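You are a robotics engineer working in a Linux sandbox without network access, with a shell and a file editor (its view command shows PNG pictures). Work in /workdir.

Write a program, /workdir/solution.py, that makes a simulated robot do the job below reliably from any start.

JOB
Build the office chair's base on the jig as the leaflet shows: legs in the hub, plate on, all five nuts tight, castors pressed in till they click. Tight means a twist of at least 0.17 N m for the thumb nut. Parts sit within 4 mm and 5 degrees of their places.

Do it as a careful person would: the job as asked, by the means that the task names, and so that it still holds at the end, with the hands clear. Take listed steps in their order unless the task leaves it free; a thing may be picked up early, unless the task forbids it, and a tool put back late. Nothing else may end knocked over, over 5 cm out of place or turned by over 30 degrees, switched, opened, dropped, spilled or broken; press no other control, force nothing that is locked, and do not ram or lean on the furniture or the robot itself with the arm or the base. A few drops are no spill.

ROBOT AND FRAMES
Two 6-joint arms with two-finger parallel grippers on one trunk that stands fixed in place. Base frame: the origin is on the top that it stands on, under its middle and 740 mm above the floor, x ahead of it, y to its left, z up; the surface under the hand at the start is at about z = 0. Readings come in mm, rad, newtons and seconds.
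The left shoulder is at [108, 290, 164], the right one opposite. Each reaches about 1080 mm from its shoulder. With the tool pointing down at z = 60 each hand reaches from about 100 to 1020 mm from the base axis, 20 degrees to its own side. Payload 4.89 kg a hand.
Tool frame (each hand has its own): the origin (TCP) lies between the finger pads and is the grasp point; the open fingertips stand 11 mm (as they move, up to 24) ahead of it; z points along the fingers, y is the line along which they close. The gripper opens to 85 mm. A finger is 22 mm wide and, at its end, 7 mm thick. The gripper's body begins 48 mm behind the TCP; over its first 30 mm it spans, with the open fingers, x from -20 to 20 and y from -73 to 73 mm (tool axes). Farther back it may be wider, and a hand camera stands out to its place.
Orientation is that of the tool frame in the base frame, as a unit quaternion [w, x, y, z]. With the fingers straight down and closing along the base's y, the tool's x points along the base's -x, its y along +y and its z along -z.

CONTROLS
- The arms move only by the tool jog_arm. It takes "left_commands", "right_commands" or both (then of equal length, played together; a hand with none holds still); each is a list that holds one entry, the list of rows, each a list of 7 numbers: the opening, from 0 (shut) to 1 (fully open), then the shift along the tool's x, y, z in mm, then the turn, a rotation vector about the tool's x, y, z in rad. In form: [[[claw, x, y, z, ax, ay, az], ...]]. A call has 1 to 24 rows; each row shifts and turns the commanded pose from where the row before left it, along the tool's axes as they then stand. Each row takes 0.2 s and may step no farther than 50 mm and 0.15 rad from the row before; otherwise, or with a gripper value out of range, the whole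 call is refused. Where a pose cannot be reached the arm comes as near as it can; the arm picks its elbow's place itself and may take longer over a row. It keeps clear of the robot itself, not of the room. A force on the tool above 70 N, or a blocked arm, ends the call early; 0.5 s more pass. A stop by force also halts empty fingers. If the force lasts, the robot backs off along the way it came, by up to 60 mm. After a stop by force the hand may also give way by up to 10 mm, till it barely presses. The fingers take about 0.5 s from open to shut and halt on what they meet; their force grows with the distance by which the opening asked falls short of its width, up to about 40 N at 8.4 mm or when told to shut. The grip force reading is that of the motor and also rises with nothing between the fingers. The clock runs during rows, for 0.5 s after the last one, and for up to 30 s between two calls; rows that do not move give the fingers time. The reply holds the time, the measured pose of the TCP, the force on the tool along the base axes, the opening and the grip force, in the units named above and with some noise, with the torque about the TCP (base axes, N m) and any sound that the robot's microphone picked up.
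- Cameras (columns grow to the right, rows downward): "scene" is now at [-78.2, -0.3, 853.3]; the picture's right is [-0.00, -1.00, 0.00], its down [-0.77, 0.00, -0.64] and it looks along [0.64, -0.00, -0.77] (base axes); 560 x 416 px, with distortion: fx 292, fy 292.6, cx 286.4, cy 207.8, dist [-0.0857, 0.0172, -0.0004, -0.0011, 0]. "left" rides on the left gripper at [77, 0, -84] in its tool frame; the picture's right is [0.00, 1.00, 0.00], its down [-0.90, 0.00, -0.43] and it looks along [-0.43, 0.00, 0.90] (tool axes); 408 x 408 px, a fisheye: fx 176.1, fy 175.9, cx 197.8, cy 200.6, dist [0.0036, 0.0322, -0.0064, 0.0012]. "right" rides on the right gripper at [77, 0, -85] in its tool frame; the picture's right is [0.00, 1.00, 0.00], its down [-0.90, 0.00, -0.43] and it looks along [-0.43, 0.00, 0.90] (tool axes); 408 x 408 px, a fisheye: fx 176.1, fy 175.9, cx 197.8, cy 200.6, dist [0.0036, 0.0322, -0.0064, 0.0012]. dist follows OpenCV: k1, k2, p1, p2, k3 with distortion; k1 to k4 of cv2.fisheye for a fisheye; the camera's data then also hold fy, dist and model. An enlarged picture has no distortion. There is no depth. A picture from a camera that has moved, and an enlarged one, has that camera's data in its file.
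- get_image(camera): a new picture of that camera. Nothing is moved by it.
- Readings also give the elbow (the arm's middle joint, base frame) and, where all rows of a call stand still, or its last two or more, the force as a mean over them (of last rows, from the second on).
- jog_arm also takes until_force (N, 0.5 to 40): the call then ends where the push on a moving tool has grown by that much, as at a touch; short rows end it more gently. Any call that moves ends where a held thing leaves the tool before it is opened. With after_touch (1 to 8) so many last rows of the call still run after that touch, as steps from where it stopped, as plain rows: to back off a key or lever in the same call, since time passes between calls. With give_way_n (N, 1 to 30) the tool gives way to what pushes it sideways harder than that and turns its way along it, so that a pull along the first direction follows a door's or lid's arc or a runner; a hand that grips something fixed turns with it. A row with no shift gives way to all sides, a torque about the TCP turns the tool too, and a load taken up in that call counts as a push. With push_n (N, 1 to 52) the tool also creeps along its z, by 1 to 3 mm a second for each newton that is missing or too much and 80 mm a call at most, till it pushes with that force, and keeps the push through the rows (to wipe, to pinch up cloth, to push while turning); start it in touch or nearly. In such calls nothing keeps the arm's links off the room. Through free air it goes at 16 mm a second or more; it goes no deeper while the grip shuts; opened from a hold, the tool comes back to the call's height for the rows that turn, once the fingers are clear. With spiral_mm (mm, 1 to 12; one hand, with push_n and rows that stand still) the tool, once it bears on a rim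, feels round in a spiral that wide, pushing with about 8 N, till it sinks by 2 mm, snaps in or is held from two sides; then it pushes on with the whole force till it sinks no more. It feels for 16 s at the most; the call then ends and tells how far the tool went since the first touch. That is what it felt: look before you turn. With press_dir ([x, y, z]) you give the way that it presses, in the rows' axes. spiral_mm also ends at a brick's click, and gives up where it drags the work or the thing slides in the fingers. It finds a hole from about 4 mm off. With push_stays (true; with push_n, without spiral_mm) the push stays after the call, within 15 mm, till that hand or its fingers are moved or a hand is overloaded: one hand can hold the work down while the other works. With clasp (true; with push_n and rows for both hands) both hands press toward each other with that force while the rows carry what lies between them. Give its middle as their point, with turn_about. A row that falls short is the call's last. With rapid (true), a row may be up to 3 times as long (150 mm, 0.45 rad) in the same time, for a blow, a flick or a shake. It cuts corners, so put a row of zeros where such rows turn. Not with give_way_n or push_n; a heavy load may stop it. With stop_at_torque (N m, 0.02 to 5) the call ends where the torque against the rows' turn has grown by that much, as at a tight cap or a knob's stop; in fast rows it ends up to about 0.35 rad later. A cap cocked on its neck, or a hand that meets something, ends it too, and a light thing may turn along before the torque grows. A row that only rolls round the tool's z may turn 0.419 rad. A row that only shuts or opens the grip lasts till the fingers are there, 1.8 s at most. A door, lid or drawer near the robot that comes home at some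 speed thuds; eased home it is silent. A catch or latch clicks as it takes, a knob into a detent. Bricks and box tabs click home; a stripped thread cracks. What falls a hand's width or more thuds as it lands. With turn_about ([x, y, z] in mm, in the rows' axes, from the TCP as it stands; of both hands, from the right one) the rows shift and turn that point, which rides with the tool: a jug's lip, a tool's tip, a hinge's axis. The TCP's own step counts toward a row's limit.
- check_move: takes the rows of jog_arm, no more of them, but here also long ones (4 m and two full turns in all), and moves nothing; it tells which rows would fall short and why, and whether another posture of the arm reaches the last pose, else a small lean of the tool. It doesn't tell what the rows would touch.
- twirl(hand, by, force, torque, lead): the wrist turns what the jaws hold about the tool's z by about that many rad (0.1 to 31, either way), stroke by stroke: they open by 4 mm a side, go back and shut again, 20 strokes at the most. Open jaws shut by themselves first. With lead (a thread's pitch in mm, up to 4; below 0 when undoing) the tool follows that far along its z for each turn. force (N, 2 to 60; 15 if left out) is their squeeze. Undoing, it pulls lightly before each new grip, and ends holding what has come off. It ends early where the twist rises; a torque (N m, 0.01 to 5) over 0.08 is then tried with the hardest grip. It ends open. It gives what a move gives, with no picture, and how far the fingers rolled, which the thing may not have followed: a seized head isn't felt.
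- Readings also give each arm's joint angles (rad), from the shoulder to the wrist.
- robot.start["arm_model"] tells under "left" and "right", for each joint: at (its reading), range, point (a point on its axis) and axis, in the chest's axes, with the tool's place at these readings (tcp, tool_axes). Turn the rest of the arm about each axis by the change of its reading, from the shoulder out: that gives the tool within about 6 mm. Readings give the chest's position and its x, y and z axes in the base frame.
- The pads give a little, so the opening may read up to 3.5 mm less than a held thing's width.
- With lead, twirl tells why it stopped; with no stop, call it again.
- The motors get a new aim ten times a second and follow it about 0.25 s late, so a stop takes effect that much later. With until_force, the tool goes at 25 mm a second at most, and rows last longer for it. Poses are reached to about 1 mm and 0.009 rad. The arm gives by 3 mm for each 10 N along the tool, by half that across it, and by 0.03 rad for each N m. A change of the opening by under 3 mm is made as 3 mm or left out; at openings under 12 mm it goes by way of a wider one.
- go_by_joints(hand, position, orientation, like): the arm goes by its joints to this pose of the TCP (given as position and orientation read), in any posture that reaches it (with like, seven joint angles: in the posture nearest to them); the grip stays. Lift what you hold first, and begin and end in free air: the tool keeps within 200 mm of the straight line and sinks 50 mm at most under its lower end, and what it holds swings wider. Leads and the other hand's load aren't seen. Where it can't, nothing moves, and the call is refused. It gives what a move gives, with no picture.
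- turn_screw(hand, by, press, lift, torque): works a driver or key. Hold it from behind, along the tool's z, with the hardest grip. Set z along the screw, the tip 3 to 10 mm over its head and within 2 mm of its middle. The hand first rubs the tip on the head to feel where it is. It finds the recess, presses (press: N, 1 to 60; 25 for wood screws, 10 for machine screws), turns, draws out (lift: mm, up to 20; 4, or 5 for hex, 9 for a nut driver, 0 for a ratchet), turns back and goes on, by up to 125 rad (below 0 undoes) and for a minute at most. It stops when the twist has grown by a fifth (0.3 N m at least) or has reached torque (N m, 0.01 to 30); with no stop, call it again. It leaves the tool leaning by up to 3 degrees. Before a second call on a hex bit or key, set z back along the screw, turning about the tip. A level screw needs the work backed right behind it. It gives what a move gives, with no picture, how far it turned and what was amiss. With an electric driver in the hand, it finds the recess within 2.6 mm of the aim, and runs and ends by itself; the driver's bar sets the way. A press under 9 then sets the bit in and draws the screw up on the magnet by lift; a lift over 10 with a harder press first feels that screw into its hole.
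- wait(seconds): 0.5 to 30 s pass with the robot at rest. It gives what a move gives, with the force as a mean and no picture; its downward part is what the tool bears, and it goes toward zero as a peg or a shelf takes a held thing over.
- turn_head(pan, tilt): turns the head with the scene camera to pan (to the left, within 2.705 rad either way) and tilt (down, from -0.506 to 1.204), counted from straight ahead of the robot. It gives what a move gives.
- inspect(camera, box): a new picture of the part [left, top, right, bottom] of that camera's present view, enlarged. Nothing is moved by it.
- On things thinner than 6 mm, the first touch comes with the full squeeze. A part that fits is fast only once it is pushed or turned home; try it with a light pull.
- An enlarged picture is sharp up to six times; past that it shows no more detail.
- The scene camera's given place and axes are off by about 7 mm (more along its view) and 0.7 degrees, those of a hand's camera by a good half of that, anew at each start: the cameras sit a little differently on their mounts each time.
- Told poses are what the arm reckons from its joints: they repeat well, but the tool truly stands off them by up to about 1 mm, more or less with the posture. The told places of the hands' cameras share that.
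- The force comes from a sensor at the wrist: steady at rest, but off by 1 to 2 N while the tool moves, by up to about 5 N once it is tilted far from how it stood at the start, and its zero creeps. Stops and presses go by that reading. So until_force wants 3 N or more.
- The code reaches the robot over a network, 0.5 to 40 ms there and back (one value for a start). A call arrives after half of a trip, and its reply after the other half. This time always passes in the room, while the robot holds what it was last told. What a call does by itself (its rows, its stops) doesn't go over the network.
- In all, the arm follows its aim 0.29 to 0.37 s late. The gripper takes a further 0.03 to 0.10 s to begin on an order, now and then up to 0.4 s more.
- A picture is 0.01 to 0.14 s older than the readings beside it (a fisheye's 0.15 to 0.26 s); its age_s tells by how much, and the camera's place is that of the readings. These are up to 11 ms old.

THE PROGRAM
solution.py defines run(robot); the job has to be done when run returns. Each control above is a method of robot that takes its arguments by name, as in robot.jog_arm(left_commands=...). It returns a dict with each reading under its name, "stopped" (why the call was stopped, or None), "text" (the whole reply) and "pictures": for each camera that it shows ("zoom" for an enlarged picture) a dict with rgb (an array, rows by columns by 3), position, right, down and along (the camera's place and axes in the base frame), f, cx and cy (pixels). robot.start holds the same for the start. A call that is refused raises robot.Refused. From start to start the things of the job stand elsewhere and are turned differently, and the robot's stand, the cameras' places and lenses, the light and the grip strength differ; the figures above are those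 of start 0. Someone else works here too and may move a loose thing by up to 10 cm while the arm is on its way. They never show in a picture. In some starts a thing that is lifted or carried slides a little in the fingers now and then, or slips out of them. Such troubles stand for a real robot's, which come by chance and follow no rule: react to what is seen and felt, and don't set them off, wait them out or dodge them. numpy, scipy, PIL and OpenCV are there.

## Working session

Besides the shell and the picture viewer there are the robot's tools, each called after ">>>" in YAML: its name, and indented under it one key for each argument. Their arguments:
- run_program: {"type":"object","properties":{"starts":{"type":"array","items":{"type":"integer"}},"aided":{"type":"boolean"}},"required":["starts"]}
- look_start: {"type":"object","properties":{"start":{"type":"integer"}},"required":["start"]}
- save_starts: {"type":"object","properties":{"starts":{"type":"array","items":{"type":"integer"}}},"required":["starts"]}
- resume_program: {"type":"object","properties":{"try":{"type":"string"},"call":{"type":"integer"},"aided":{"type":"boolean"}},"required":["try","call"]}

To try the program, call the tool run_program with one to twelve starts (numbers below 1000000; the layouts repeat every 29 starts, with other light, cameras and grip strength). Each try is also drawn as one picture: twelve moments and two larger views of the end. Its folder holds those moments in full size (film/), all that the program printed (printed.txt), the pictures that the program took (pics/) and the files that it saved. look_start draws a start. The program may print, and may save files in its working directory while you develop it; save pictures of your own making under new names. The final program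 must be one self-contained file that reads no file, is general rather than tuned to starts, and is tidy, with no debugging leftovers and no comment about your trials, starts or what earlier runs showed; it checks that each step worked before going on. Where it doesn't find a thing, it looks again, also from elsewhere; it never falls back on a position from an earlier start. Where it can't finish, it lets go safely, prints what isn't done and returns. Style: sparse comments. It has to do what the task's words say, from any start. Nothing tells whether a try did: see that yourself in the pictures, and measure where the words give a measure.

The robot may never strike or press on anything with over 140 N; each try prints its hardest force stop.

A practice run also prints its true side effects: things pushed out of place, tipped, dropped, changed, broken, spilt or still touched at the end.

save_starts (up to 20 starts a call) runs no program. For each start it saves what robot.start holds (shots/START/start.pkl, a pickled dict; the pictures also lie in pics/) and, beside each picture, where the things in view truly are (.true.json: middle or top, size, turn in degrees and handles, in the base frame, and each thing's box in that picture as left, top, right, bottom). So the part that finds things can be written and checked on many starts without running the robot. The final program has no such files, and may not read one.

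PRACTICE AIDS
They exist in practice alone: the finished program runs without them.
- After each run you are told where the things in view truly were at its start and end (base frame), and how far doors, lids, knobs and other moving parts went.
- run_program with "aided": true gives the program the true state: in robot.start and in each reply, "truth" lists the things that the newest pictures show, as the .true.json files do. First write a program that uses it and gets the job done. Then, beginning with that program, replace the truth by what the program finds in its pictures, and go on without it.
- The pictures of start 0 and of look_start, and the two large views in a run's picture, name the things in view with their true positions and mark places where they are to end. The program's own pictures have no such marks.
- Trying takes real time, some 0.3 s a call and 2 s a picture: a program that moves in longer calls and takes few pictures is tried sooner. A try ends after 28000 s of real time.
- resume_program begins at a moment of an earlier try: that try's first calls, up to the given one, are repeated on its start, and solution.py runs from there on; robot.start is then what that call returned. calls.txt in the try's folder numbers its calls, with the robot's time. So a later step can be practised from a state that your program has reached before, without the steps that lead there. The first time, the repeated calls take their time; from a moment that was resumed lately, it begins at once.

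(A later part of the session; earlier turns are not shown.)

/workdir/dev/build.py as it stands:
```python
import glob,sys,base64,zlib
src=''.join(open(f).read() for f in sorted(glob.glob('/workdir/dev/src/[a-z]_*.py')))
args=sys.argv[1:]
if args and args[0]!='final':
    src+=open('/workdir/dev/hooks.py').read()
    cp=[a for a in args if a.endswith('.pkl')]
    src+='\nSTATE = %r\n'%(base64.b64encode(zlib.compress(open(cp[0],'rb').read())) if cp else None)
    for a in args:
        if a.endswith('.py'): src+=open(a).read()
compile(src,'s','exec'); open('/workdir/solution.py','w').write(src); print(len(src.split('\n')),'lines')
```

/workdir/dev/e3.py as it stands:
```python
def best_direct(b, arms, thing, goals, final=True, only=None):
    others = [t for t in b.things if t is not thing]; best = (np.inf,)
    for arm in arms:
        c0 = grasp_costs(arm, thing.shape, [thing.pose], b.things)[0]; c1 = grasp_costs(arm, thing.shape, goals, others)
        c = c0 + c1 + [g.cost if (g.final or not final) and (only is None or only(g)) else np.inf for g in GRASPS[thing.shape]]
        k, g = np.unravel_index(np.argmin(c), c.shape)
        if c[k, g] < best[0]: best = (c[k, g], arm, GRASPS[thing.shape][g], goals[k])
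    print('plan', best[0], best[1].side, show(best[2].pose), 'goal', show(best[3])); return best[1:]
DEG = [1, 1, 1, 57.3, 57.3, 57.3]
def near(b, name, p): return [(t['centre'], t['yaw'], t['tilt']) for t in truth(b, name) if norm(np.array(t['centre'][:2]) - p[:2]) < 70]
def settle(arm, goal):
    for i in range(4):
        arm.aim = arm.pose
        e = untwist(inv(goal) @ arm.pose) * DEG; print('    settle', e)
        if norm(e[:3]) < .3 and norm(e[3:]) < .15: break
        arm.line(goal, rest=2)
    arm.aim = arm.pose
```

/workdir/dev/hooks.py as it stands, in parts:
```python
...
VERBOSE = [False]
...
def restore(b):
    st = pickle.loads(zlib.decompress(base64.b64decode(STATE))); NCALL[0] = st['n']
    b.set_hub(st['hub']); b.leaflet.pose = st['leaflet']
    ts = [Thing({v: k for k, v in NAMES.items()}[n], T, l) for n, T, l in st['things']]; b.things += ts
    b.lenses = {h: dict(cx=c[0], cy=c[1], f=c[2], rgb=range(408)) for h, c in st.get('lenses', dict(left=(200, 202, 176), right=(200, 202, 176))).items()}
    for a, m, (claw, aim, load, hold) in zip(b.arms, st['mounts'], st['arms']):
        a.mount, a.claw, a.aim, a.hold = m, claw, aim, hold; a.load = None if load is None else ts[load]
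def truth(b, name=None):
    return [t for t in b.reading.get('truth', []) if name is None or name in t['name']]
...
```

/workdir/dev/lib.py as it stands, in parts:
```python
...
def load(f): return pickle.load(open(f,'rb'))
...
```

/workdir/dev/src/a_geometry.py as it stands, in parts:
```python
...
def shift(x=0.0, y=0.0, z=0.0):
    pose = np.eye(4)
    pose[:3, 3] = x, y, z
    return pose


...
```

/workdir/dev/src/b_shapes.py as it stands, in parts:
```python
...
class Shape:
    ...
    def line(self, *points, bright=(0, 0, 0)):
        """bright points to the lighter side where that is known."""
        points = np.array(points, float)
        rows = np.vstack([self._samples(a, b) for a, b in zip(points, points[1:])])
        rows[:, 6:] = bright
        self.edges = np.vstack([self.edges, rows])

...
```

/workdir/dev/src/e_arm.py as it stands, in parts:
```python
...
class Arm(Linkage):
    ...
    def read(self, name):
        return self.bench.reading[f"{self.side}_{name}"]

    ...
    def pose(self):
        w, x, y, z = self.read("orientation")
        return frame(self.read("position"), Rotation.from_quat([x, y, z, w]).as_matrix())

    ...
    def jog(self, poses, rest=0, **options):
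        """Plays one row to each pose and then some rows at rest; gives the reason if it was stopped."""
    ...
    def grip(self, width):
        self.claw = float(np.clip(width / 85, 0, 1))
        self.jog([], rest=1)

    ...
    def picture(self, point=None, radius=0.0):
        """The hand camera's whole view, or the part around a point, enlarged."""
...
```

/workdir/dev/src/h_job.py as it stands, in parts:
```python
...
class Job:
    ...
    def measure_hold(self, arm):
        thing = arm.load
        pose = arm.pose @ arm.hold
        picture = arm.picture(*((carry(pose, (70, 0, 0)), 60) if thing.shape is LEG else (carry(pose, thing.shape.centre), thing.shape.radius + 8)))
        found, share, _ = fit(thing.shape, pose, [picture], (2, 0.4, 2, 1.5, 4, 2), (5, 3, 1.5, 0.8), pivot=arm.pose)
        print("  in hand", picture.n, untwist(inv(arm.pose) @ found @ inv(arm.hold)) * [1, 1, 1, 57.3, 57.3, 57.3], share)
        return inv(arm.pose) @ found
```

```bash
cd /workdir/dev; python3 -c "
import pickle
s=pickle.load(open('../shots/0/start.pkl','rb'))
for h in ('left','right'):
    m=s['arm_model'][h]
    print(h, m.keys() if isinstance(m,dict) else len(m))
    for k,v in m.items():
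        if isinstance(v,list) and isinstance(v[0],dict):
            for j in v: print('  ',j)
        else: print('  ',k,v)
print(s['text'][:3000])
"; cat t5.py t6.py
```

```text
left dict_keys(['at', 'range', 'point', 'axis', 'slides', 'tcp', 'tool_axes'])
   at [-0.35081, -0.1967, 0.0, 1.7195, 1.5235, 1.57062, -0.35291]
   range [[-2.96706, 2.96706], [-1.65806, 1.95477], [0.0, 0.0], [0.03491, 2.86234], [-1.15192, 4.76475], [-2.96706, 2.96706], [-3.05433, 3.05433]]
   point [[60.0, 420.0, 0.0], [107.4, 290.4, 0.0], [107.4, 290.4, 0.0], [-15.6, 384.9, 416.8], [352.1, 519.4, 435.6], [395.8, 400.2, 435.6], [489.7, 434.6, 335.7]]
   axis [[0.0, 0.0, -1.0], [-0.3437, 0.9391, 0.0], [0.0, 0.0, 0.0], [-0.3437, 0.9391, 0.0], [0.3437, -0.9391, 0.0], [0.9391, 0.3437, 0.0006], [-0.0006, -0.0001, 1.0]]
   slides [False, False, False, False, False, False, False]
   tcp [489.8, 434.6, 193.6]
   tool_axes [[-1.0, 0.002, -0.0006], [0.002, 1.0, 0.0001], [0.0006, 0.0001, -1.0]]
right dict_keys(['at', 'range', 'point', 'axis', 'slides', 'tcp', 'tool_axes'])
   at [0.00698, 0.25429, 0.0, 1.47253, 1.72823, 1.57062, 0.00733]
   range [[-2.96706, 2.96706], [-1.65806, 1.95477], [0.0, 0.0], [0.03491, 2.86234], [-1.15192, 4.76475], [-2.96706, 2.96706], [-3.05433, 3.05433]]
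   point [[60.0, -420.0, 0.0], [59.0, -282.0, 0.0], [59.0, -282.0, 0.0], [166.9, -412.2, 411.4], [554.1, -409.5, 350.4], [553.2, -282.5, 350.4], [653.3, -281.8, 250.6]]
   axis [[0.0, 0.0, 1.0], [-0.007, 1.0, 0.0], [0.0, 0.0, 0.0], [-0.007, 1.0, 0.0], [0.007, -1.0, 0.0], [-1.0, -0.007, -0.0014], [0.0014, 0.0001, -1.0]]
   slides [False, False, False, False, False, False, False]
   tcp [653.5, -281.8, 108.5]
   tool_axes [[-1.0, 0.0003, -0.0014], [0.0003, 1.0, 0.0001], [0.0014, 0.0001, -1.0]]
time: 0.0
left_position: [489.9, 434.6, 357.7]
left_orientation: [0.0, 0.001, 1.0, 0.0]
left_ft_force: [0.0, 0.0, 0.0]
left_ft_torque: [0.0, 0.0, 0.0]
left_gripper_width: 85.3
left_grasp_force: 0.1
left_joint angles: [-0.351, -0.197, 0.0, 1.719, 1.524, 1.571, -0.353]
left_elbow: [-16.0, 384.9, 581.0]
right_position: [653.5, -281.6, 272.7]
right_orientation: [0.001, 0.0, 1.0, 0.0]
right_ft_force: [0.0, 0.0, 0.0]
right_ft_torque: [0.0, 0.0, 0.0]
right_gripper_width: 85.3
right_grasp_force: 0.0
right_joint angles: [0.007, 0.255, 0.0, 1.473, 1.728, 1.571, 0.007]
right_elbow: [166.9, -412.2, 575.0]
chest position: [0.1, 0.0, 163.8]
chest axes: [[1.0, 0.0, 0.0], [0.0, 1.0, 0.0], [0.0, 0.0, 1.0]]
head pan, tilt: [-0.003, 0.88]
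exec(open('lib.py').read().replace('__file__','"lib.py"'))
def f(x): return '  - ' if x==np.inf else f'{x:4.1f}'
for n in range(18):
    b=true_bench(n); H=b.hub.pose; fixed=b.things[:5]; t0=time.time()
    legs=[Thing(LEG,H@k) for k in FIFTHS]; pl=[Thing(PLATE,H)]
    line=f'{n:2} {true_hub(n)[:2]} '
    def best(sh,goals,things,final=True):
        G=np.array([g.cost if g.final or not final else np.inf for g in GRASPS[sh]])
        return [f((grasp_costs(a,sh,goals,things)+G).min()) for a in b.arms]
    line+='leg '+' '.join(best(LEG,[H@k],fixed)[1] for k in FIFTHS)
    line+=' |pl '+'/'.join(best(PLATE,[H@k for k in FIFTHS],fixed+legs))
    line+=' |nut '+' '.join('/'.join(best(NUT,[H@k@STUD@shift(z=2)],fixed+legs+pl)) for k in FIFTHS)
    line+=' |cas '+' '.join('/'.join(best(CASTOR,[H@k@SOCKET],fixed+legs+pl)) for k in FIFTHS)
    print(line)
    print('      pick',' '.join(KINDS[t.shape].name[:2]+'/'.join(best(t.shape,[t.pose],b.things,False)) for t in b.loose() if t.shape is not LEG), 'legs',' '.join(best(LEG,[t.pose],b.things)[1] for t in b.loose(LEGS)))
exec(open('lib.py').read().replace('__file__','"lib.py"'))
dirs=[(t,a) for t in range(0,85,5) for a in range(-180,180,10)]
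for n in range(18):
    b=true_bench(n); H=b.hub.pose; fixed=b.things[:5]+[Thing(LEG,H@k) for k in FIFTHS]
    P=carry(H@SOCKET,(10,0,42)); line=f'{n:2} {true_hub(n)[:2]} leaf {b.leaflet.pose[:2,3].round()} {heading(b.leaflet.pose):4.0f} '
    for arm in b.arms:
        T=np.array([shift(*P)@turn('z',a)@turn('y',-t)@DOWN for t,a in dirs]); q,ok=arm.solve(T); ok=np.all((q[:,:5]>JOINT_LOW[:5])&(q[:,:5]<JOINT_HIGH[:5]),axis=1)
        B=arm.balls(q); g=gap(B.reshape(-1,4),fixed,80.).reshape(B.shape[:2]).min(1); g[~ok]=-99
        k=np.argmax(g); D=np.array(dirs); rad=np.where((D[:,1]==0),g,-99); k0=np.argmax(rad)
        good=g>8; kk=np.argmin(np.where(good,D[:,0],999))
        line+=f'| {arm.side} best {g[k]:4.0f} at {dirs[k]} radial {rad[k0]:4.0f} at {dirs[k0][0]} least tilt {dirs[kk] if good.any() else None}'.ljust(72)
    print(line)
```

View /workdir/runs/016_start0/film.png

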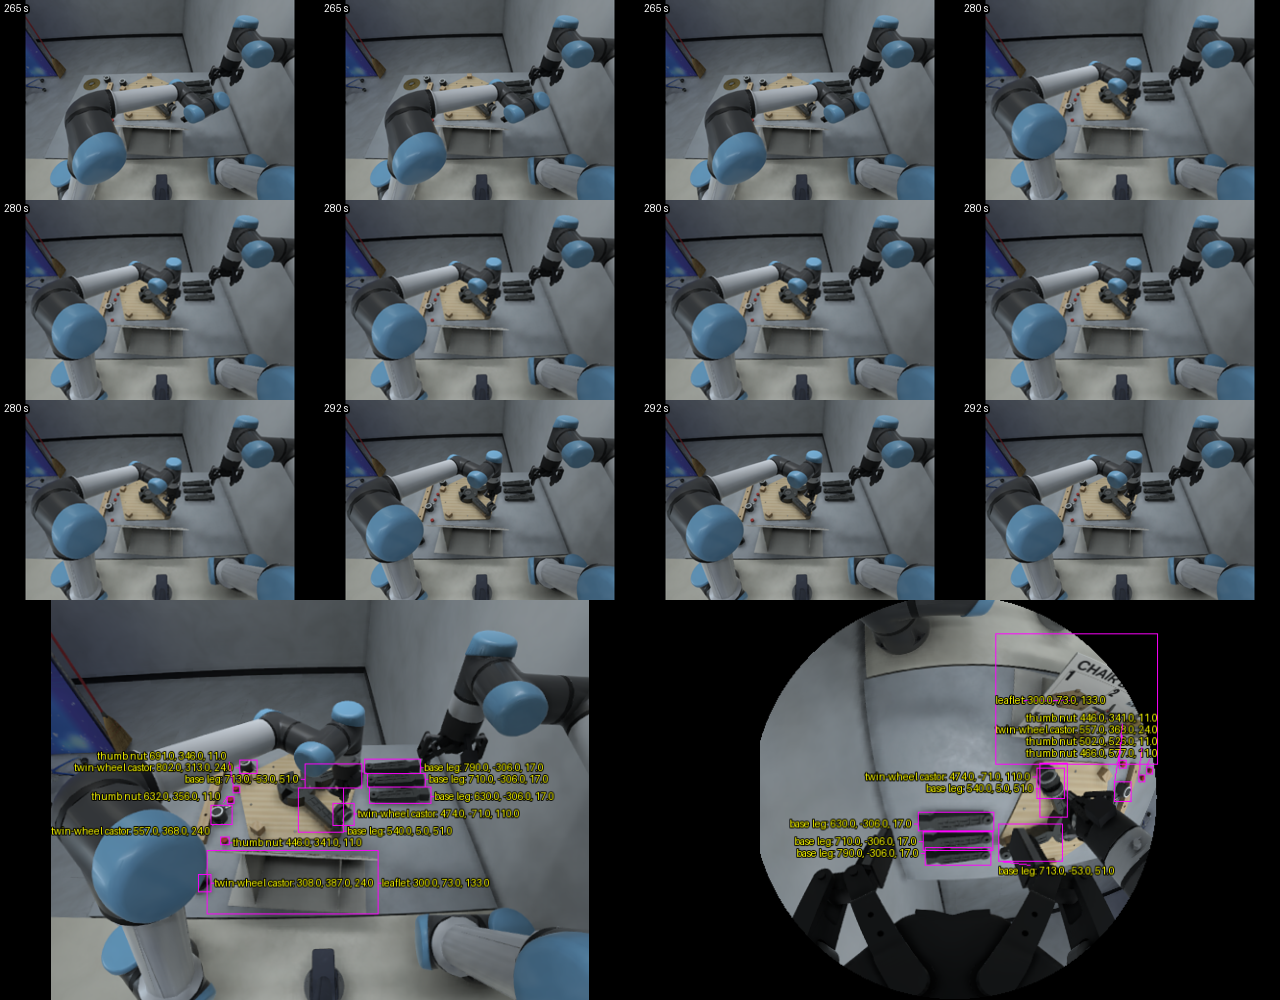

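```bash
cd /workdir/dev; cat > e9.py <<'EOF'
def run(robot):
    j = Job(robot); b = j.bench; restore(b); arm = b.left
    arm.aim = arm.pose; top = arm.pose; t0 = time.time()
    for dx, dy in ((0, 0), (1, 0), (0, 1.5), (-2, 0), (0, -3)):
        arm.aim = arm.pose; arm.line(shift(dx, dy, 0) @ top, rest=1); arm.aim = arm.pose
        s = arm.line(shift(dx, dy, -8) @ top, stride=1, rest=0, until_force=3)
        arm.jog([], rest=3, push_n=6)
        print(dx, dy, 'at', arm.pose[:3, 3] - top[:3, 3], arm.read('ft_force'), near(b, 'nut', top[:3, 3]))
        if dx or dy:
            VERBOSE[0] = True
            arm.jog([], rest=3, push_n=6, spiral_mm=4)
            VERBOSE[0] = False
            print('   after spiral', arm.pose[:3, 3] - top[:3, 3], arm.read('ft_force'), near(b, 'nut', top[:3, 3]))
        arm.line(shift(z=8) @ arm.aim, stride=4)
        j.measure_hold(arm)
    print(time.time() - t0)
EOF
python3 build.py e3.py e9.py ../runs/015_start0/cp_over.pkl
```

```text
1155 lines
```

>>> resume_program:
  try: "015_start0"
  call: 159
  aided: true

```text
start 0: the program ran to its end; ended at 331 s after 29 calls; force stops 0; side effects: cb nut2 is still touched; picture: runs/017_start0/film.png
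truly, at the start (base frame, mm): base leg middle [790.0, -306.0, 17.0], turned 90.0 degrees; base leg middle [710.0, -306.0, 17.0], turned 90.0 degrees; base leg middle [630.0, -306.0, 17.0], turned 90.0 degrees; base leg middle [550.0, -306.0, 17.0], turned 90.0 degrees; base leg middle [470.0, -306.0, 17.0], turned 90.0 degrees; clamp plate middle [833.0, 612.0, 9.0], turned 4.0 degrees; twin-wheel castor middle [876.0, 476.0, 24.0], turned -68.0 degrees; thumb nut middle [632.0, 356.0, 11.0], turned -167.0 degrees; twin-wheel castor middle [308.0, 387.0, 24.0], turned -107.0 degrees; thumb nut middle [466.0, 577.0, 11.0], turned -141.0 degrees; twin-wheel castor middle [802.0, 313.0, 24.0], turned 127.0 degrees; thumb nut middle [502.0, 526.0, 11.0], turned -102.0 degrees; twin-wheel castor middle [681.0, 544.0, 24.0], turned -8.0 degrees; thumb nut middle [691.0, 346.0, 11.0], turned 41.0 degrees; twin-wheel castor middle [557.0, 368.0, 24.0], turned -153.0 degrees; thumb nut middle [446.0, 341.0, 11.0], turned -142.0 degrees
truly, at the end (base frame, mm): base leg middle [790.0, -306.0, 17.0], turned 90.0 degrees; base leg middle [710.0, -306.0, 17.0], turned 90.0 degrees; base leg middle [630.0, -306.0, 17.0], turned 90.0 degrees; base leg middle [540.0, 5.0, 51.0], turned -144.0 degrees; base leg middle [713.0, -53.0, 51.0], turned -72.0 degrees; clamp plate middle [665.0, 96.0, 71.0], turned -54.0 degrees; twin-wheel castor middle [876.0, 476.0, 24.0], turned -68.0 degrees; thumb nut middle [632.0, 356.0, 11.0], turned -167.0 degrees; twin-wheel castor middle [308.0, 387.0, 24.0], turned -107.0 degrees; thumb nut middle [466.0, 577.0, 11.0], turned -141.0 degrees; twin-wheel castor middle [802.0, 313.0, 24.0], turned 127.0 degrees; thumb nut middle [647.0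, 149.0, 81.0], turned 158.0 degrees; twin-wheel castor middle [681.0, 544.0, 24.0], turned -8.0 degrees; thumb nut middle [691.0, 346.0, 11.0], turned 41.0 degrees; twin-wheel castor middle [557.0, 368.0, 24.0], turned -153.0 degrees; thumb nut middle [446.0, 341.0, 11.0], turned -142.0 degrees
=[647.4, 150.3, 106.6] F=[0.3, -0.4, 0.0] T=[0.05, 0.03, 0.02] w=24.4 g=39.8 ["stopped in row 5 (left hand): the force on the tool changed by as much as was asked; the commanded pose now lies on the row's line, as far along as the tool got"]
0 1.5 at [ 0.   0.7 -4.3] [-2.0, -2.5, 9.2] [([647.0, 149.0, 81.0], 160.0, 0)]
  #174 t=310.6 jog_arm {'push_n': 6, 'spiral_mm': 4} p=[647.3, 149.6, 104.7] F=[1.3, -0.5, 0.7] T=[0.06, -0.04, 0.01] w=24.4 g=40.2 ['the left tool went since the first touch: [0.0, 0.0, 0.0]', 'stopped in row 3 (left hand): it sank and bears again, or is held from two sides; the commanded pose is now the measured one']
   after spiral [-0.1  0.6 -4.3] [1.3, -0.5, 0.7] [([647.0, 149.0, 81.0], 159.0, 0)]
  in hand 176 [ 1.32 -0.37  0.79  0.45 -4.46  1.1 ] 0.8060640692710876
  #178 t=314.6 jog_arm {'until_force': 3} p=[647.2, 149.0, 105.2] F=[3.1, -0.8, 0.0] T=[0.1, -0.06, 0.01] w=24.4 g=40.0 ["stopped in row 5 (left hand): the force on the tool changed by as much as was asked; the commanded pose now lies on the row's line, as far along as the tool got"]
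-2 0 at [-0.2  0.  -3.8] [4.9, -0.5, 6.0] [([647.0, 149.0, 81.0], 159.0, 0)]
  #180 t=320.6 jog_arm {'push_n': 6, 'spiral_mm': 4} p=[647.3, 149.0, 105.2] F=[-0.8, -0.5, 1.0] T=[0.03, -0.05, 0.0] w=24.4 g=39.9 ['the left tool went since the first touch: [0.1, 0.1, 0.0]', 'stopped in row 3 (left hand): it sank and bears again, or is held from two sides; the commanded pose is now the measured one']
   after spiral [-0.1  0.  -3.8] [-0.8, -0.5, 1.0] [([647.0, 149.0, 81.0], 158.0, 0)]
  in hand 182 [ 1.86 -0.48  1.1   0.3  -4.32  2.03] 0.8360200524330139
  #184 t=324.3 jog_arm {'until_force': 3} p=[647.3, 148.8, 105.3] F=[-0.3, 0.6, -0.7] T=[0.03, 0.03, 0.02] w=24.4 g=39.3 ["stopped in row 4 (left hand): the force on the tool changed by as much as was asked; the commanded pose now lies on the row's line, as far along as the tool got"]
0 -3 at [-0.1 -0.2 -3.7] [-2.8, 0.7, 8.5] [([647.0, 149.0, 81.0], 158.0, 0)]
  #186 t=329.8 jog_arm {'push_n': 6, 'spiral_mm': 4} p=[647.2, 148.8, 105.2] F=[0.0, -0.1, 0.8] T=[0.04, -0.01, 0.01] w=24.4 g=40.1 ['the left tool went since the first touch: [0.0, 0.0, -0.1]', 'stopped in row 3 (left hand): it sank and bears again, or is held from two sides; the commanded pose is now the measured one']
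   after spiral [-0.2 -0.2 -3.8] [0.0, -0.1, 0.8] [([647.0, 149.0, 81.0], 158.0, 0)]
  in hand 188 [ 1.85 -0.34  1.13  0.31 -4.62  2.98] 0.8804645538330078
77.87357091903687
```

```bash
cd /workdir; cat runs/017_start0/printed.txt | cut -c1-600; cd dev;  cat > e10.py <<'EOF'
def run(robot):
    j = Job(robot); b = j.bench; restore(b); arm = b.left
    arm.aim = arm.pose; top = shift(z=-14) @ arm.pose; t0 = time.time()
    down = [float(v) for v in top[:3, :3].T @ [0, 0, -1]]
    for dx, dy in ((0, 0), (2, 0), (0, -3), (-1, 1)):
        arm.aim = arm.pose; arm.line(shift(dx, dy, 0) @ top, rest=1); arm.aim = arm.pose
        s = arm.line(shift(dx, dy, -20) @ top, stride=1.5, rest=0, until_force=3)
        print(dx, dy, 'at', arm.pose[:3, 3] - top[:3, 3], arm.read('ft_force'), near(b, 'castor', top[:3, 3]))
        VERBOSE[0] = True
        arm.jog([], rest=3, push_n=12, spiral_mm=4, press_dir=down)
        VERBOSE[0] = False
        print('   after spiral', arm.pose[:3, 3] - top[:3, 3], arm.read('ft_force'), near(b, 'castor', top[:3, 3]))
        j.measure_hold(arm)
        if dx == -1: break
        arm.line(shift(z=30) @ arm.aim, stride=4)
    arm.grip(70); arm.line(arm.aim @ shift(z=-60)); arm.picture(); print(near(b, 'castor', top[:3, 3]))
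    print(time.time() - t0)
EOF
python3 build.py e3.py e10.py ../runs/012_start0/cp_over.pkl
```

```text
  #161 t=277.7 jog_arm {'until_force': 3} p=[647.5, 149.1, 105.5] F=[0.5, -0.1, 0.2] T=[0.02, 0.06, 0.0] w=24.4 g=39.7 ["stopped in row 6 (left hand): the force on the tool changed by as much as was asked; the commanded pose now lies on the row's line, as far along as the tool got"]
0 0 at [ 0.   0.5 -5.1] [-1.9, 0.6, 7.2] [([647.0, 149.0, 81.0], 160.0, 0)]
  in hand 164 [ 1.28 -0.29 -0.07  0.48 -3.75  0.31] 0.819575846195221
  #166 t=283.1 jog_arm {'until_force': 3} p=[647.4, 149.2, 104.4] F=[-2.0, 0.6, -2.8] T=[0.03, -0.07, 0.03] w=24.4 g=39.8 ["stopped in row 6 (left hand): the force on the tool changed by as much as was asked; the commanded pose now lies on the row's line, as far along as the tool got"]
1 0 at [ 0.4  0.  -4.6] [-6.7, 1.4, 9.2] [([648.0, 149.0, 81.0], 160.0, 0)]
  #168 t=301.2 jog_arm {'push_n': 6, 'spiral_mm': 4} p=[646.2, 150.5, 105.1] F=[-1.0, -14.5, 6.2] T=[-0.26, 0.07, 0.01] w=24.4 g=40.2 ['the left tool went since the first touch: [-1.7, 1.4, 0.4]']
   after spiral [-1.2  1.5 -3.9] [-1.0, -14.5, 6.2] [([647.0, 150.0, 81.0], 160.0, 3)]
  in hand 170 [ 0.46 -0.35  0.86  0.65 -2.97  1.11] 0.8218488097190857
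  #172 t=304.9 jog_arm {'until_force': 3} p=[647.4, 150.3, 106.6] F=[0.3, -0.4, 0.0] T=[0.05, 0.03, 0.02] w=24.4 g=39.8 ["stopped in row 5 (left hand): the force on the tool changed by as much as was asked; the commanded pose now lies on the row's line, as far along as the tool got"]
0 1.5 at [ 0.   0.7 -4.3] [-2.0, -2.5, 9.2] [([647.0, 149.0, 81.0], 160.0, 0)]
  #174 t=310.6 jog_arm {'push_n': 6, 'spiral_mm': 4} p=[647.3, 149.6, 104.7] F=[1.3, -0.5, 0.7] T=[0.06, -0.04, 0.01] w=24.4 g=40.2 ['the left tool went since the first touch: [0.0, 0.0, 0.0]', 'stopped in row 3 (left hand): it sank and bears again, or is held from two sides; the commanded pose is now the measured one']
   after spiral [-0.1  0.6 -4.3] [1.3, -0.5, 0.7] [([647.0, 149.0, 81.0], 159.0, 0)]
  in hand 176 [ 1.32 -0.37  0.79  0.45 -4.46  1.1 ] 0.8060640692710876
  #178 t=314.6 jog_arm {'until_force': 3} p=[647.2, 149.0, 105.2] F=[3.1, -0.8, 0.0] T=[0.1, -0.06, 0.01] w=24.4 g=40.0 ["stopped in row 5 (left hand): the force on the tool changed by as much as was asked; the commanded pose now lies on the row's line, as far along as the tool got"]
-2 0 at [-0.2  0.  -3.8] [4.9, -0.5, 6.0] [([647.0, 149.0, 81.0], 159.0, 0)]
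  #180 t=320.6 jog_arm {'push_n': 6, 'spiral_mm': 4} p=[647.3, 149.0, 105.2] F=[-0.8, -0.5, 1.0] T=[0.03, -0.05, 0.0] w=24.4 g=39.9 ['the left tool went since the first touch: [0.1, 0.1, 0.0]', 'stopped in row 3 (left hand): it sank and bears again, or is held from two sides; the commanded pose is now the measured one']
   after spiral [-0.1  0.  -3.8] [-0.8, -0.5, 1.0] [([647.0, 149.0, 81.0], 158.0, 0)]
  in hand 182 [ 1.86 -0.48  1.1   0.3  -4.32  2.03] 0.8360200524330139
  #184 t=324.3 jog_arm {'until_force': 3} p=[647.3, 148.8, 105.3] F=[-0.3, 0.6, -0.7] T=[0.03, 0.03, 0.02] w=24.4 g=39.3 ["stopped in row 4 (left hand): the force on the tool changed by as much as was asked; the commanded pose now lies on the row's line, as far along as the tool got"]
0 -3 at [-0.1 -0.2 -3.7] [-2.8, 0.7, 8.5] [([647.0, 149.0, 81.0], 158.0, 0)]
  #186 t=329.8 jog_arm {'push_n': 6, 'spiral_mm': 4} p=[647.2, 148.8, 105.2] F=[0.0, -0.1, 0.8] T=[0.04, -0.01, 0.01] w=24.4 g=40.1 ['the left tool went since the first touch: [0.0, 0.0, -0.1]', 'stopped in row 3 (left hand): it sank and bears again, or is held from two sides; the commanded pose is now the measured one']
   after spiral [-0.2 -0.2 -3.8] [0.0, -0.1, 0.8] [([647.0, 149.0, 81.0], 158.0, 0)]
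  in hand 188 [ 1.85 -0.34  1.13  0.31 -4.62  2.98] 0.8804645538330078
77.87357091903687
1156 lines
```

>>> resume_program:
  try: "012_start0"
  call: 128
  aided: true

```text
start 0: the program ran to its end; ended at 277 s after 22 calls; force stops 0; side effects: none; picture: runs/018_start0/film.png
truly, at the start (base frame, mm): base leg middle [790.0, -306.0, 17.0], turned 90.0 degrees; base leg middle [710.0, -306.0, 17.0], turned 90.0 degrees; base leg middle [630.0, -306.0, 17.0], turned 90.0 degrees; base leg middle [550.0, -306.0, 17.0], turned 90.0 degrees; base leg middle [470.0, -306.0, 17.0], turned 90.0 degrees; clamp plate middle [833.0, 612.0, 9.0], turned 4.0 degrees; twin-wheel castor middle [876.0, 476.0, 24.0], turned -68.0 degrees; thumb nut middle [632.0, 356.0, 11.0], turned -167.0 degrees; twin-wheel castor middle [308.0, 387.0, 24.0], turned -107.0 degrees; thumb nut middle [466.0, 577.0, 11.0], turned -141.0 degrees; twin-wheel castor middle [802.0, 313.0, 24.0], turned 127.0 degrees; thumb nut middle [502.0, 526.0, 11.0], turned -102.0 degrees; twin-wheel castor middle [681.0, 544.0, 24.0], turned -8.0 degrees; thumb nut middle [691.0, 346.0, 11.0], turned 41.0 degrees; twin-wheel castor middle [557.0, 368.0, 24.0], turned -153.0 degrees; thumb nut middle [446.0, 341.0, 11.0], turned -142.0 degrees
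truly, at the end (base frame, mm): base leg middle [790.0, -306.0, 17.0], turned 90.0 degrees; base leg middle [710.0, -306.0, 17.0], turned 90.0 degrees; base leg middle [630.0, -306.0, 17.0], turned 90.0 degrees; base leg middle [540.0, 4.0, 51.0], turned -144.0 degrees; base leg middle [713.0, -53.0, 51.0], turned -72.0 degrees; clamp plate middle [833.0, 612.0, 9.0], turned 4.0 degrees; twin-wheel castor middle [876.0, 476.0, 24.0], turned -68.0 degrees; thumb nut middle [632.0, 356.0, 11.0], turned -167.0 degrees; thumb nut middle [466.0, 577.0, 11.0], turned -141.0 degrees; twin-wheel castor middle [802.0, 313.0, 24.0], turned 127.0 degrees; thumb nut middle [502.0, 526.0, 11.0], turned -102.0 degrees; twin-wheel castor middle [473.0, -70.0, 103.0], turned -54.0 degrees; twin-wheel castor middle [557.0, 368.0, 24.0], turned -153.0 degrees; thumb nut middle [446.0, 341.0, 11.0], turned -142.0 degrees; leaflet middle [300.0, 73.0, 133.0], turned 85.0 degrees
-71.0, 123.0], -54.0, 0)]
  #136 t=251.3 jog_arm {'push_n': 12, 'spiral_mm': 4, 'press_dir': [0.7039942275731325, 0.0045072100369870916, 0.7101913915286439]} p=[479.0, -66.4, 119.7] F=[-0.4, 1.3, 2.0] T=[-0.05, -0.19, 0.15] w=57.1 g=39.6 ['the left tool went since the first touch: [0.1, 0.1, -19.9]', 'stopped in row 3 (left hand): it sank and bears again, or is held from two sides; the commanded pose is now the measured one']
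   after spiral [  1.8   0.1 -22.8] [-0.4, 1.3, 2.0] [([473.0, -70.0, 103.0], -54.0, 1)]
  in hand 137 [-2.02 -0.34  0.57 -1.09 -0.45  0.64] 0.8760622143745422
  #140 t=256.2 jog_arm {'until_force': 3} p=[477.2, -69.3, 139.8] F=[-0.1, 0.8, 1.1] T=[-0.02, -0.12, 0.16] w=57.1 g=39.8 ["stopped in row 4 (left hand): the force on the tool changed by as much as was asked; the commanded pose now lies on the row's line, as far along as the tool got"]
0 -3 at [ 0.  -2.8 -2.7] [-0.1, 0.8, 1.1] [([472.0, -73.0, 123.0], -54.0, 0)]
  #141 t=264.1 jog_arm {'push_n': 12, 'spiral_mm': 4, 'press_dir': [0.7039942275731325, 0.0045072100369870916, 0.7101913915286439]} p=[479.1, -66.3, 119.8] F=[-0.9, 1.4, 2.6] T=[-0.01, -0.23, 0.17] w=57.1 g=39.3 ['the left tool went since the first touch: [1.9, 3.1, -19.9]', 'stopped in row 3 (left hand): it sank and bears again, or is held from two sides; the commanded pose is now the measured one']
   after spiral [  1.9   0.2 -22.7] [-0.9, 1.4, 2.6] [([474.0, -70.0, 103.0], -54.0, 1)]
  in hand 142 [-1.74 -0.16  0.25 -0.53 -0.24  0.2 ] 0.8863541483879089
  #145 t=268.9 jog_arm {'until_force': 3} p=[475.8, -65.7, 139.8] F=[-0.2, 1.3, 1.1] T=[-0.07, -0.11, 0.17] w=57.1 g=40.2 ["stopped in row 5 (left hand): the force on the tool changed by as much as was asked; the commanded pose now lies on the row's line, as far along as the tool got"]
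-1 1 at [-1.4  0.8 -2.7] [-0.2, 1.3, 1.1] [([470.0, -70.0, 123.0], -54.0, 0)]
  #146 t=274.3 jog_arm {'push_n': 12, 'spiral_mm': 4, 'press_dir': [0.7039942275731325, 0.0045072100369870916, 0.7101913915286439]} p=[478.6, -66.2, 119.9] F=[-0.8, 1.1, 2.0] T=[0.0, -0.2, 0.15] w=57.1 g=40.0 ['the left tool went since the first touch: [2.6, -0.5, -19.7]', 'stopped in row 3 (left hand): it sank and bears again, or is held from two sides; the commanded pose is now the measured one']
   after spiral [  1.4   0.3 -22.6] [-0.8, 1.1, 2.0] [([473.0, -70.0, 103.0], -54.0, 0)]
  in hand 147 [-1.56 -0.31  1.15 -1.19  2.47  1.42] 0.8240321278572083
[([473.0, -70.0, 103.0], -54.0, 0)]
67.14314270019531
```

```bash
cd /workdir; cat runs/018_start0/printed.txt | cut -c1-600
```

```text
  #130 t=237.5 jog_arm {'until_force': 3} p=[477.3, -66.7, 139.8] F=[-0.2, 0.6, 1.6] T=[0.03, -0.19, 0.12] w=57.1 g=39.7 ["stopped in row 5 (left hand): the force on the tool changed by as much as was asked; the commanded pose now lies on the row's line, as far along as the tool got"]
0 0 at [ 0.1 -0.2 -2.7] [-0.2, 0.6, 1.6] [([472.0, -71.0, 123.0], -54.0, 0)]
  #131 t=242.8 jog_arm {'push_n': 12, 'spiral_mm': 4, 'press_dir': [0.7039942275731325, 0.0045072100369870916, 0.7101913915286439]} p=[478.4, -65.2, 119.9] F=[-0.9, 1.3, 1.7] T=[-0.02, -0.19, 0.16] w=57.1 g=39.5 ['the left tool went since the first touch: [1.0, 1.3, -19.8]', 'stopped in row 3 (left hand): it sank and bears again, or is held from two sides; the commanded pose is now the measured one']
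   after spiral [  1.2   1.3 -22.6] [-0.9, 1.3, 1.7] [([473.0, -69.0, 103.0], -54.0, 1)]
  in hand 132 [-1.94 -0.29  0.6  -1.03 -0.41  0.65] 0.8669813275337219
  #135 t=247.6 jog_arm {'until_force': 3} p=[478.8, -66.4, 139.8] F=[-0.5, 0.7, 1.8] T=[0.08, -0.2, 0.13] w=57.1 g=40.5 ["stopped in row 5 (left hand): the force on the tool changed by as much as was asked; the commanded pose now lies on the row's line, as far along as the tool got"]
2 0 at [ 1.6  0.1 -2.7] [-0.5, 0.7, 1.8] [([473.0, -71.0, 123.0], -54.0, 0)]
  #136 t=251.3 jog_arm {'push_n': 12, 'spiral_mm': 4, 'press_dir': [0.7039942275731325, 0.0045072100369870916, 0.7101913915286439]} p=[479.0, -66.4, 119.7] F=[-0.4, 1.3, 2.0] T=[-0.05, -0.19, 0.15] w=57.1 g=39.6 ['the left tool went since the first touch: [0.1, 0.1, -19.9]', 'stopped in row 3 (left hand): it sank and bears again, or is held from two sides; the commanded pose is now the measured one']
   after spiral [  1.8   0.1 -22.8] [-0.4, 1.3, 2.0] [([473.0, -70.0, 103.0], -54.0, 1)]
  in hand 137 [-2.02 -0.34  0.57 -1.09 -0.45  0.64] 0.8760622143745422
  #140 t=256.2 jog_arm {'until_force': 3} p=[477.2, -69.3, 139.8] F=[-0.1, 0.8, 1.1] T=[-0.02, -0.12, 0.16] w=57.1 g=39.8 ["stopped in row 4 (left hand): the force on the tool changed by as much as was asked; the commanded pose now lies on the row's line, as far along as the tool got"]
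0 -3 at [ 0.  -2.8 -2.7] [-0.1, 0.8, 1.1] [([472.0, -73.0, 123.0], -54.0, 0)]
  #141 t=264.1 jog_arm {'push_n': 12, 'spiral_mm': 4, 'press_dir': [0.7039942275731325, 0.0045072100369870916, 0.7101913915286439]} p=[479.1, -66.3, 119.8] F=[-0.9, 1.4, 2.6] T=[-0.01, -0.23, 0.17] w=57.1 g=39.3 ['the left tool went since the first touch: [1.9, 3.1, -19.9]', 'stopped in row 3 (left hand): it sank and bears again, or is held from two sides; the commanded pose is now the measured one']
   after spiral [  1.9   0.2 -22.7] [-0.9, 1.4, 2.6] [([474.0, -70.0, 103.0], -54.0, 1)]
  in hand 142 [-1.74 -0.16  0.25 -0.53 -0.24  0.2 ] 0.8863541483879089
  #145 t=268.9 jog_arm {'until_force': 3} p=[475.8, -65.7, 139.8] F=[-0.2, 1.3, 1.1] T=[-0.07, -0.11, 0.17] w=57.1 g=40.2 ["stopped in row 5 (left hand): the force on the tool changed by as much as was asked; the commanded pose now lies on the row's line, as far along as the tool got"]
-1 1 at [-1.4  0.8 -2.7] [-0.2, 1.3, 1.1] [([470.0, -70.0, 123.0], -54.0, 0)]
  #146 t=274.3 jog_arm {'push_n': 12, 'spiral_mm': 4, 'press_dir': [0.7039942275731325, 0.0045072100369870916, 0.7101913915286439]} p=[478.6, -66.2, 119.9] F=[-0.8, 1.1, 2.0] T=[0.0, -0.2, 0.15] w=57.1 g=40.0 ['the left tool went since the first touch: [2.6, -0.5, -19.7]', 'stopped in row 3 (left hand): it sank and bears again, or is held from two sides; the commanded pose is now the measured one']
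   after spiral [  1.4   0.3 -22.6] [-0.8, 1.1, 2.0] [([473.0, -70.0, 103.0], -54.0, 0)]
  in hand 147 [-1.56 -0.31  1.15 -1.19  2.47  1.42] 0.8240321278572083
[([473.0, -70.0, 103.0], -54.0, 0)]
67.14314270019531
```

```bash
cd /workdir/dev; cat > e11.py <<'EOF'
def run(robot):
    j = Job(robot); b = j.bench; restore(b); arm = b.left
    arm.aim = top = arm.pose; t0 = time.time()
    down = [float(v) for v in top[:3, :3].T @ [0, 0, -1]]
    VERBOSE[0] = True
    for n in (16, 20, 24, 28, 32, 36, 40, 44):
        arm.jog([], rest=6, push_n=n, press_dir=down); print('   at', arm.pose[:3, 3] - top[:3, 3], near(b, 'castor', top[:3, 3]))
        if 'snap' in b.reading['text'] or arm.pose[2, 3] < top[2, 3] - 8: break
    print({k: v for k, v in b.reading.items() if k not in ('pictures', 'truth', 'text', 'arm_model')})
    arm.jog([], rest=4, push_n=2, press_dir=down)
    j.measure_hold(arm)
    arm.grip(70); arm.line(arm.aim @ shift(z=-60)); arm.picture(); print(truth(b))
EOF
python3 build.py e3.py e11.py ../runs/012_start0/cp_over.pkl
```

```text
1151 lines
```

>>> resume_program:
  try: "018_start0"
  call: 142
  aided: true

```text
start 0: the program ran to its end; ended at 274 s after 8 calls; force stops 0; side effects: none; picture: runs/019_start0/film.png
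truly, at the start (base frame, mm): base leg middle [790.0, -306.0, 17.0], turned 90.0 degrees; base leg middle [710.0, -306.0, 17.0], turned 90.0 degrees; base leg middle [630.0, -306.0, 17.0], turned 90.0 degrees; base leg middle [550.0, -306.0, 17.0], turned 90.0 degrees; base leg middle [470.0, -306.0, 17.0], turned 90.0 degrees; clamp plate middle [833.0, 612.0, 9.0], turned 4.0 degrees; twin-wheel castor middle [876.0, 476.0, 24.0], turned -68.0 degrees; thumb nut middle [632.0, 356.0, 11.0], turned -167.0 degrees; twin-wheel castor middle [308.0, 387.0, 24.0], turned -107.0 degrees; thumb nut middle [466.0, 577.0, 11.0], turned -141.0 degrees; twin-wheel castor middle [802.0, 313.0, 24.0], turned 127.0 degrees; thumb nut middle [502.0, 526.0, 11.0], turned -102.0 degrees; twin-wheel castor middle [681.0, 544.0, 24.0], turned -8.0 degrees; thumb nut middle [691.0, 346.0, 11.0], turned 41.0 degrees; twin-wheel castor middle [557.0, 368.0, 24.0], turned -153.0 degrees; thumb nut middle [446.0, 341.0, 11.0], turned -142.0 degrees
truly, at the end (base frame, mm): base leg middle [790.0, -306.0, 17.0], turned 90.0 degrees; base leg middle [710.0, -306.0, 17.0], turned 90.0 degrees; base leg middle [630.0, -306.0, 17.0], turned 90.0 degrees; base leg middle [541.0, 4.0, 51.0], turned -144.0 degrees; base leg middle [713.0, -53.0, 51.0], turned -72.0 degrees; clamp plate middle [833.0, 612.0, 9.0], turned 4.0 degrees; twin-wheel castor middle [876.0, 476.0, 24.0], turned -68.0 degrees; thumb nut middle [632.0, 356.0, 11.0], turned -167.0 degrees; thumb nut middle [466.0, 577.0, 11.0], turned -141.0 degrees; twin-wheel castor middle [802.0, 313.0, 24.0], turned 127.0 degrees; thumb nut middle [502.0, 526.0, 11.0], turned -102.0 degrees; twin-wheel castor middle [474.0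, -70.0, 102.0], turned -54.0 degrees; twin-wheel castor middle [557.0, 368.0, 24.0], turned -153.0 degrees; thumb nut middle [446.0, 341.0, 11.0], turned -142.0 degrees; leaflet middle [300.0, 73.0, 133.0], turned 85.0 degrees
in hand 133 [-1.58 -0.52  0.93 -1.17  1.88  1.57] 0.8530813455581665
  #134 t=272.3 jog_arm {} p=[479.7, -66.5, 118.5] F=[-0.3, 1.2, 0.5] T=[-0.05, -0.15, 0.15] w=69.9 g=0.1 []
  #135 t=273.6 jog_arm {} p=[513.7, -42.0, 160.9] F=[-0.5, 0.6, 0.0] T=[-0.02, -0.15, 0.12] w=69.9 g=0.0 []
[{'name': 'base leg', 'centre': [790.0, -306.0, 17.0], 'size': [232.0, 48.0, 62.0], 'yaw': 90.0, 'tilt': 10, 'foot_top_z': [-33.0, 67.0]}, {'name': 'base leg', 'centre': [710.0, -306.0, 17.0], 'size': [232.0, 48.0, 62.0], 'yaw': 90.0, 'tilt': 10, 'foot_top_z': [-33.0, 67.0]}, {'name': 'base leg', 'centre': [630.0, -306.0, 17.0], 'size': [232.0, 48.0, 62.0], 'yaw': 90.0, 'tilt': 10, 'foot_top_z': [-33.0, 67.0]}, {'name': 'base leg', 'centre': [541.0, 4.0, 51.0], 'size': [232.0, 48.0, 62.0], 'yaw': -144.0, 'tilt': 0, 'foot_top_z': [20.0, 82.0]}, {'name': 'base leg', 'centre': [713.0, -53.0, 51.0], 'size': [232.0, 48.0, 62.0], 'yaw': -72.0, 'tilt': 0, 'foot_top_z': [20.0, 82.0]}, {'name': 'clamp plate', 'centre': [833.0, 612.0, 9.0], 'size': [148.0, 148.0, 17.0], 'yaw': 4.0, 'tilt': 0, 'foot_top_z': [0.0, 17.0]}, {'name': 'twin-wheel castor', 'centre': [876.0, 476.0, 24.0], 'size': [57.0, 48.0, 82.0], 'yaw': -68.0, 'tilt': 90, 'foot_top_z': [0.0, 48.0]}, {'name': 'thumb nut', 'centre': [632.0, 356.0, 11.0], 'size': [24.0, 24.0, 21.0], 'yaw': -167.0, 'tilt': 0, 'foot_top_z': [0.0, 21.0]}, {'name': 'thumb nut', 'centre': [466.0, 577.0, 11.0], 'size': [24.0, 24.0, 21.0], 'yaw': -141.0, 'tilt': 0, 'foot_top_z': [0.0, 21.0]}, {'name': 'twin-wheel castor', 'centre': [802.0, 313.0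, 24.0], 'size': [57.0, 48.0, 82.0], 'yaw': 127.0, 'tilt': 90, 'foot_top_z': [0.0, 48.0]}, {'name': 'thumb nut', 'centre': [502.0, 526.0, 11.0], 'size': [24.0, 24.0, 21.0], 'yaw': -102.0, 'tilt': 0, 'foot_top_z': [0.0, 21.0]}, {'name': 'twin-wheel castor', 'centre': [474.0, -70.0, 102.0], 'size': [57.0, 48.0, 82.0], 'yaw': -54.0, 'tilt': 0, 'foot_top_z': [61.0, 143.0]}, {'name': 'thumb nut', 'centre': [691.0, 346.0, 11.0], 'size': [24.0, 24.0, 21.0], 'yaw': 41.0, 'tilt': 0, 'foot_top_z': [0.0, 21.0]}, {'name': 'twin-wheel castor', 'centre': [557.0, 368.0, 24.0], 'size': [57.0, 48.0, 82.0], 'yaw': -153.0, 'tilt': 90, 'foot_top_z': [0.0, 48.0]}, {'name': 'thumb nut', 'centre': [446.0, 341.0, 11.0], 'size': [24.0, 24.0, 21.0], 'yaw': -142.0, 'tilt': 0, 'foot_top_z': [0.0, 21.0]}, {'name': 'leaflet', 'centre': [300.0, 73.0, 133.0], 'size': [420.0, 193.0, 265.0], 'yaw': 85.0, 'tilt': 0, 'foot_top_z': [0.0, 265.0]}]
```

```bash
cd /workdir; cat runs/019_start0/printed.txt | cut -c1-2600
```

```text
  #129 t=266.0 jog_arm {'push_n': 16, 'press_dir': [0.7073755492860905, 0.018220757792442033, 0.7066030259329994]} p=[480.1, -66.2, 119.5] F=[-2.5, 1.1, 14.9] T=[0.14, -0.09, 0.18] w=57.1 g=39.8 []
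   at [ 0.8  0.  -0.3] [([474.0, -70.0, 103.0], -54.0, 1)]
  #130 t=267.8 jog_arm {'push_n': 20, 'press_dir': [0.7073755492860905, 0.018220757792442033, 0.7066030259329994]} p=[480.1, -66.2, 118.9] F=[-2.3, 1.9, 20.1] T=[0.12, 0.14, 0.2] w=57.1 g=39.9 []
   at [ 0.8  0.  -0.9] [([474.0, -70.0, 102.0], -54.0, 1)]
  #131 t=269.7 jog_arm {'push_n': 24, 'press_dir': [0.7073755492860905, 0.018220757792442033, 0.7066030259329994]} p=[479.8, -66.7, 118.4] F=[-5.6, 2.4, 24.1] T=[0.15, 0.08, 0.14] w=57.1 g=39.5 ['heard: snap']
   at [ 0.5 -0.5 -1.4] [([474.0, -71.0, 102.0], -54.0, 1)]
{'stopped': None, 'time': 269.7, 'left_position': [479.8, -66.7, 118.4], 'left_orientation': [0.108, 0.877, 0.289, -0.369], 'left_ft_force': [-5.6, 2.4, 24.1], 'left_ft_torque': [0.15, 0.08, 0.14], 'left_gripper_width': 57.1, 'left_grasp_force': 39.5, 'left_joint angles': [0.408, 0.585, 0.0, 1.471, 1.566, 0.925, -2.264], 'left_elbow': [271.9, 320.0, 518.1], 'right_position': [406.4, -302.3, 388.4], 'right_orientation': [0.002, 0.026, 1.0, -0.002], 'right_ft_force': [0.1, -0.1, 0.6], 'right_ft_torque': [0.01, 0.0, 0.01], 'right_gripper_width': 85.3, 'right_grasp_force': 0.0, 'right_joint angles': [-0.045, -0.351, 0.0, 1.751, 1.403, 1.574, 0.007], 'right_elbow': [-86.1, -405.9, 563.1], 'chest position': [0.1, 0.0, 163.8], 'chest axes': [[1.0, 0.0, 0.0004], [0.0, 1.0, 0.0], [-0.0004, 0.0, 1.0]], 'head pan, tilt': [-0.003, 0.88], '2.25 times; it has an f, cx and cy of its own': '', 'left_mean force': [-4.38, 1.94, 22.63], 'right_mean force': [0.13, 0.1, 0.44], "left joints allow a turn about the tool's z of": [0.698, -5.236], 'heard': 'snap'}
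  #132 t=271.2 jog_arm {'push_n': 2, 'press_dir': [0.7073755492860905, 0.018220757792442033, 0.7066030259329994]} p=[479.7, -66.5, 118.5] F=[-1.0, 2.0, 0.9] T=[-0.08, -0.06, 0.2] w=57.1 g=39.6 []
  in hand 133 [-1.58 -0.52  0.93 -1.17  1.88  1.57] 0.8530813455581665
  #134 t=272.3 jog_arm {} p=[479.7, -66.5, 118.5] F=[-0.3, 1.2, 0.5] T=[-0.05, -0.15, 0.15] w=69.9 g=0.1 []
  #135 t=273.6 jog_arm {} p=[513.7, -42.0, 160.9] F=[-0.5, 0.6, 0.0] T=[-0.02, -0.15, 0.12] w=69.9 g=0.0 []
[{'name': 'base leg', 'centre': [790.0, -306.0, 17.0], 'size': [232.0, 48.0, 62.0], 'yaw': 90.0, 'tilt': 10, 'foot_top_z': [-33.0, 67.0]}, {'name': 'base leg', 'centre': [710.0, -306.0, 17.0], 'size': [232.0, 48.0, 62.0], 'yaw': 90.0, 'tilt': 10, 'foot_top_z': [-33.0, 67.0]}, {'name': 'base leg', 'centre': [630.0, -306.0, 17.0], 'size': [232.0, 48.0, 62.0], 'yaw': 90.0, 'tilt': 10, 'foot_top_z': [-33.0, 67.0]}, {'name': 'base leg', 'centre': [541.0, 4.0, 51.0], 'size': [232.0, 48.0, 62.0], 'yaw': -144.0, 'tilt': 0, 'foot_top_z': [20.0, 82.0]}, {'name': 'base leg', 'centre': [713.0, -53.0, 51.0], 'size': [232.0, 48.0, 62.0], 'yaw': -72.0, 'tilt': 0, 'foot_top_z': [20.0, 82.0]}, {'name': 'clamp plate', 'centre': [833.0, 612.0, 9.0], 'size': [148.0, 148.0, 17.0], 'yaw': 4.0, 'tilt': 0, 'foot_top_z': [0.0, 17.0]}, {'name': 'twin-wheel castor', 'centre': [876.0, 476.0, 24.0], 'size': [57.0, 48.0, 82.0], 'yaw': -68.0, 'tilt': 90, 'foot_top_z': [0.0, 48.0]}, {'name': 'thumb nut', 'centre': [632.0, 356.0, 11.0], 'size': [24.0, 24.0, 21.0], 'yaw': -167.0, 'tilt': 0, 'foot_top_z': [0.0, 21.0]}, {'name': 'thumb nut', 'centre': [466.0, 577.0, 11.0], 'size': [24.0, 24.0, 21.0], 'yaw': -141.0, 'tilt': 0, 'foot_top_z': [0.0, 21.0]}, {'name': 'twin-wheel castor', 'centre': [802.0, 313.0, 24.0], 'size': [57.0, 48.0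, 82.0], 'yaw': 127.0, 'tilt': 90, 'foot_top_z': [0.0, 48.0]}, {'name': 'thumb nut', 'centre': [502.0, 526.0, 11.0], 'size': [24.0, 24.0, 21.0], 'yaw': -102.0, 'tilt': 0, 'foot_top_z': [0.0, 21.0]}, {'name': 'twin-wheel castor', 'centre': [474.0, -70.0, 102.0], 'size': [57.0, 48.0, 82.0], 'yaw': -54.0, 'tilt': 0, 'foot_top_z': [61.0, 143.0]}, {'name': 'thumb nut', 'centre': [691.0, 346.0, 11.0], 'size': [24.0, 24.0, 21.0], 'yaw': 41.0, 'tilt': 0, 'foot_top_z': [0.0, 21.0]}, {'name': 'twin-wheel castor', 'centre': [557.0, 368.0, 24.0], 'size': [57.0, 48.0, 82.0], 'yaw': -153.0, 'tilt': 90, 'foot_top_z': [0.0, 48.0]}, {'name': 'thumb nut', 'centre': [446.0, 341.0, 11.0], 'size': [24.0, 24.0, 21.0], 'yaw': -142.0, 'tilt': 0, 'foot_top_z': [0.0, 21.0]}, {'name': 'leaflet', 'centre': [300.0, 73.0, 133.0], 'size': [420.0, 193.0, 265.0], 'yaw': 85.0, 'tilt': 0, 'foot_top_z': [0.0, 265.0]}]
```

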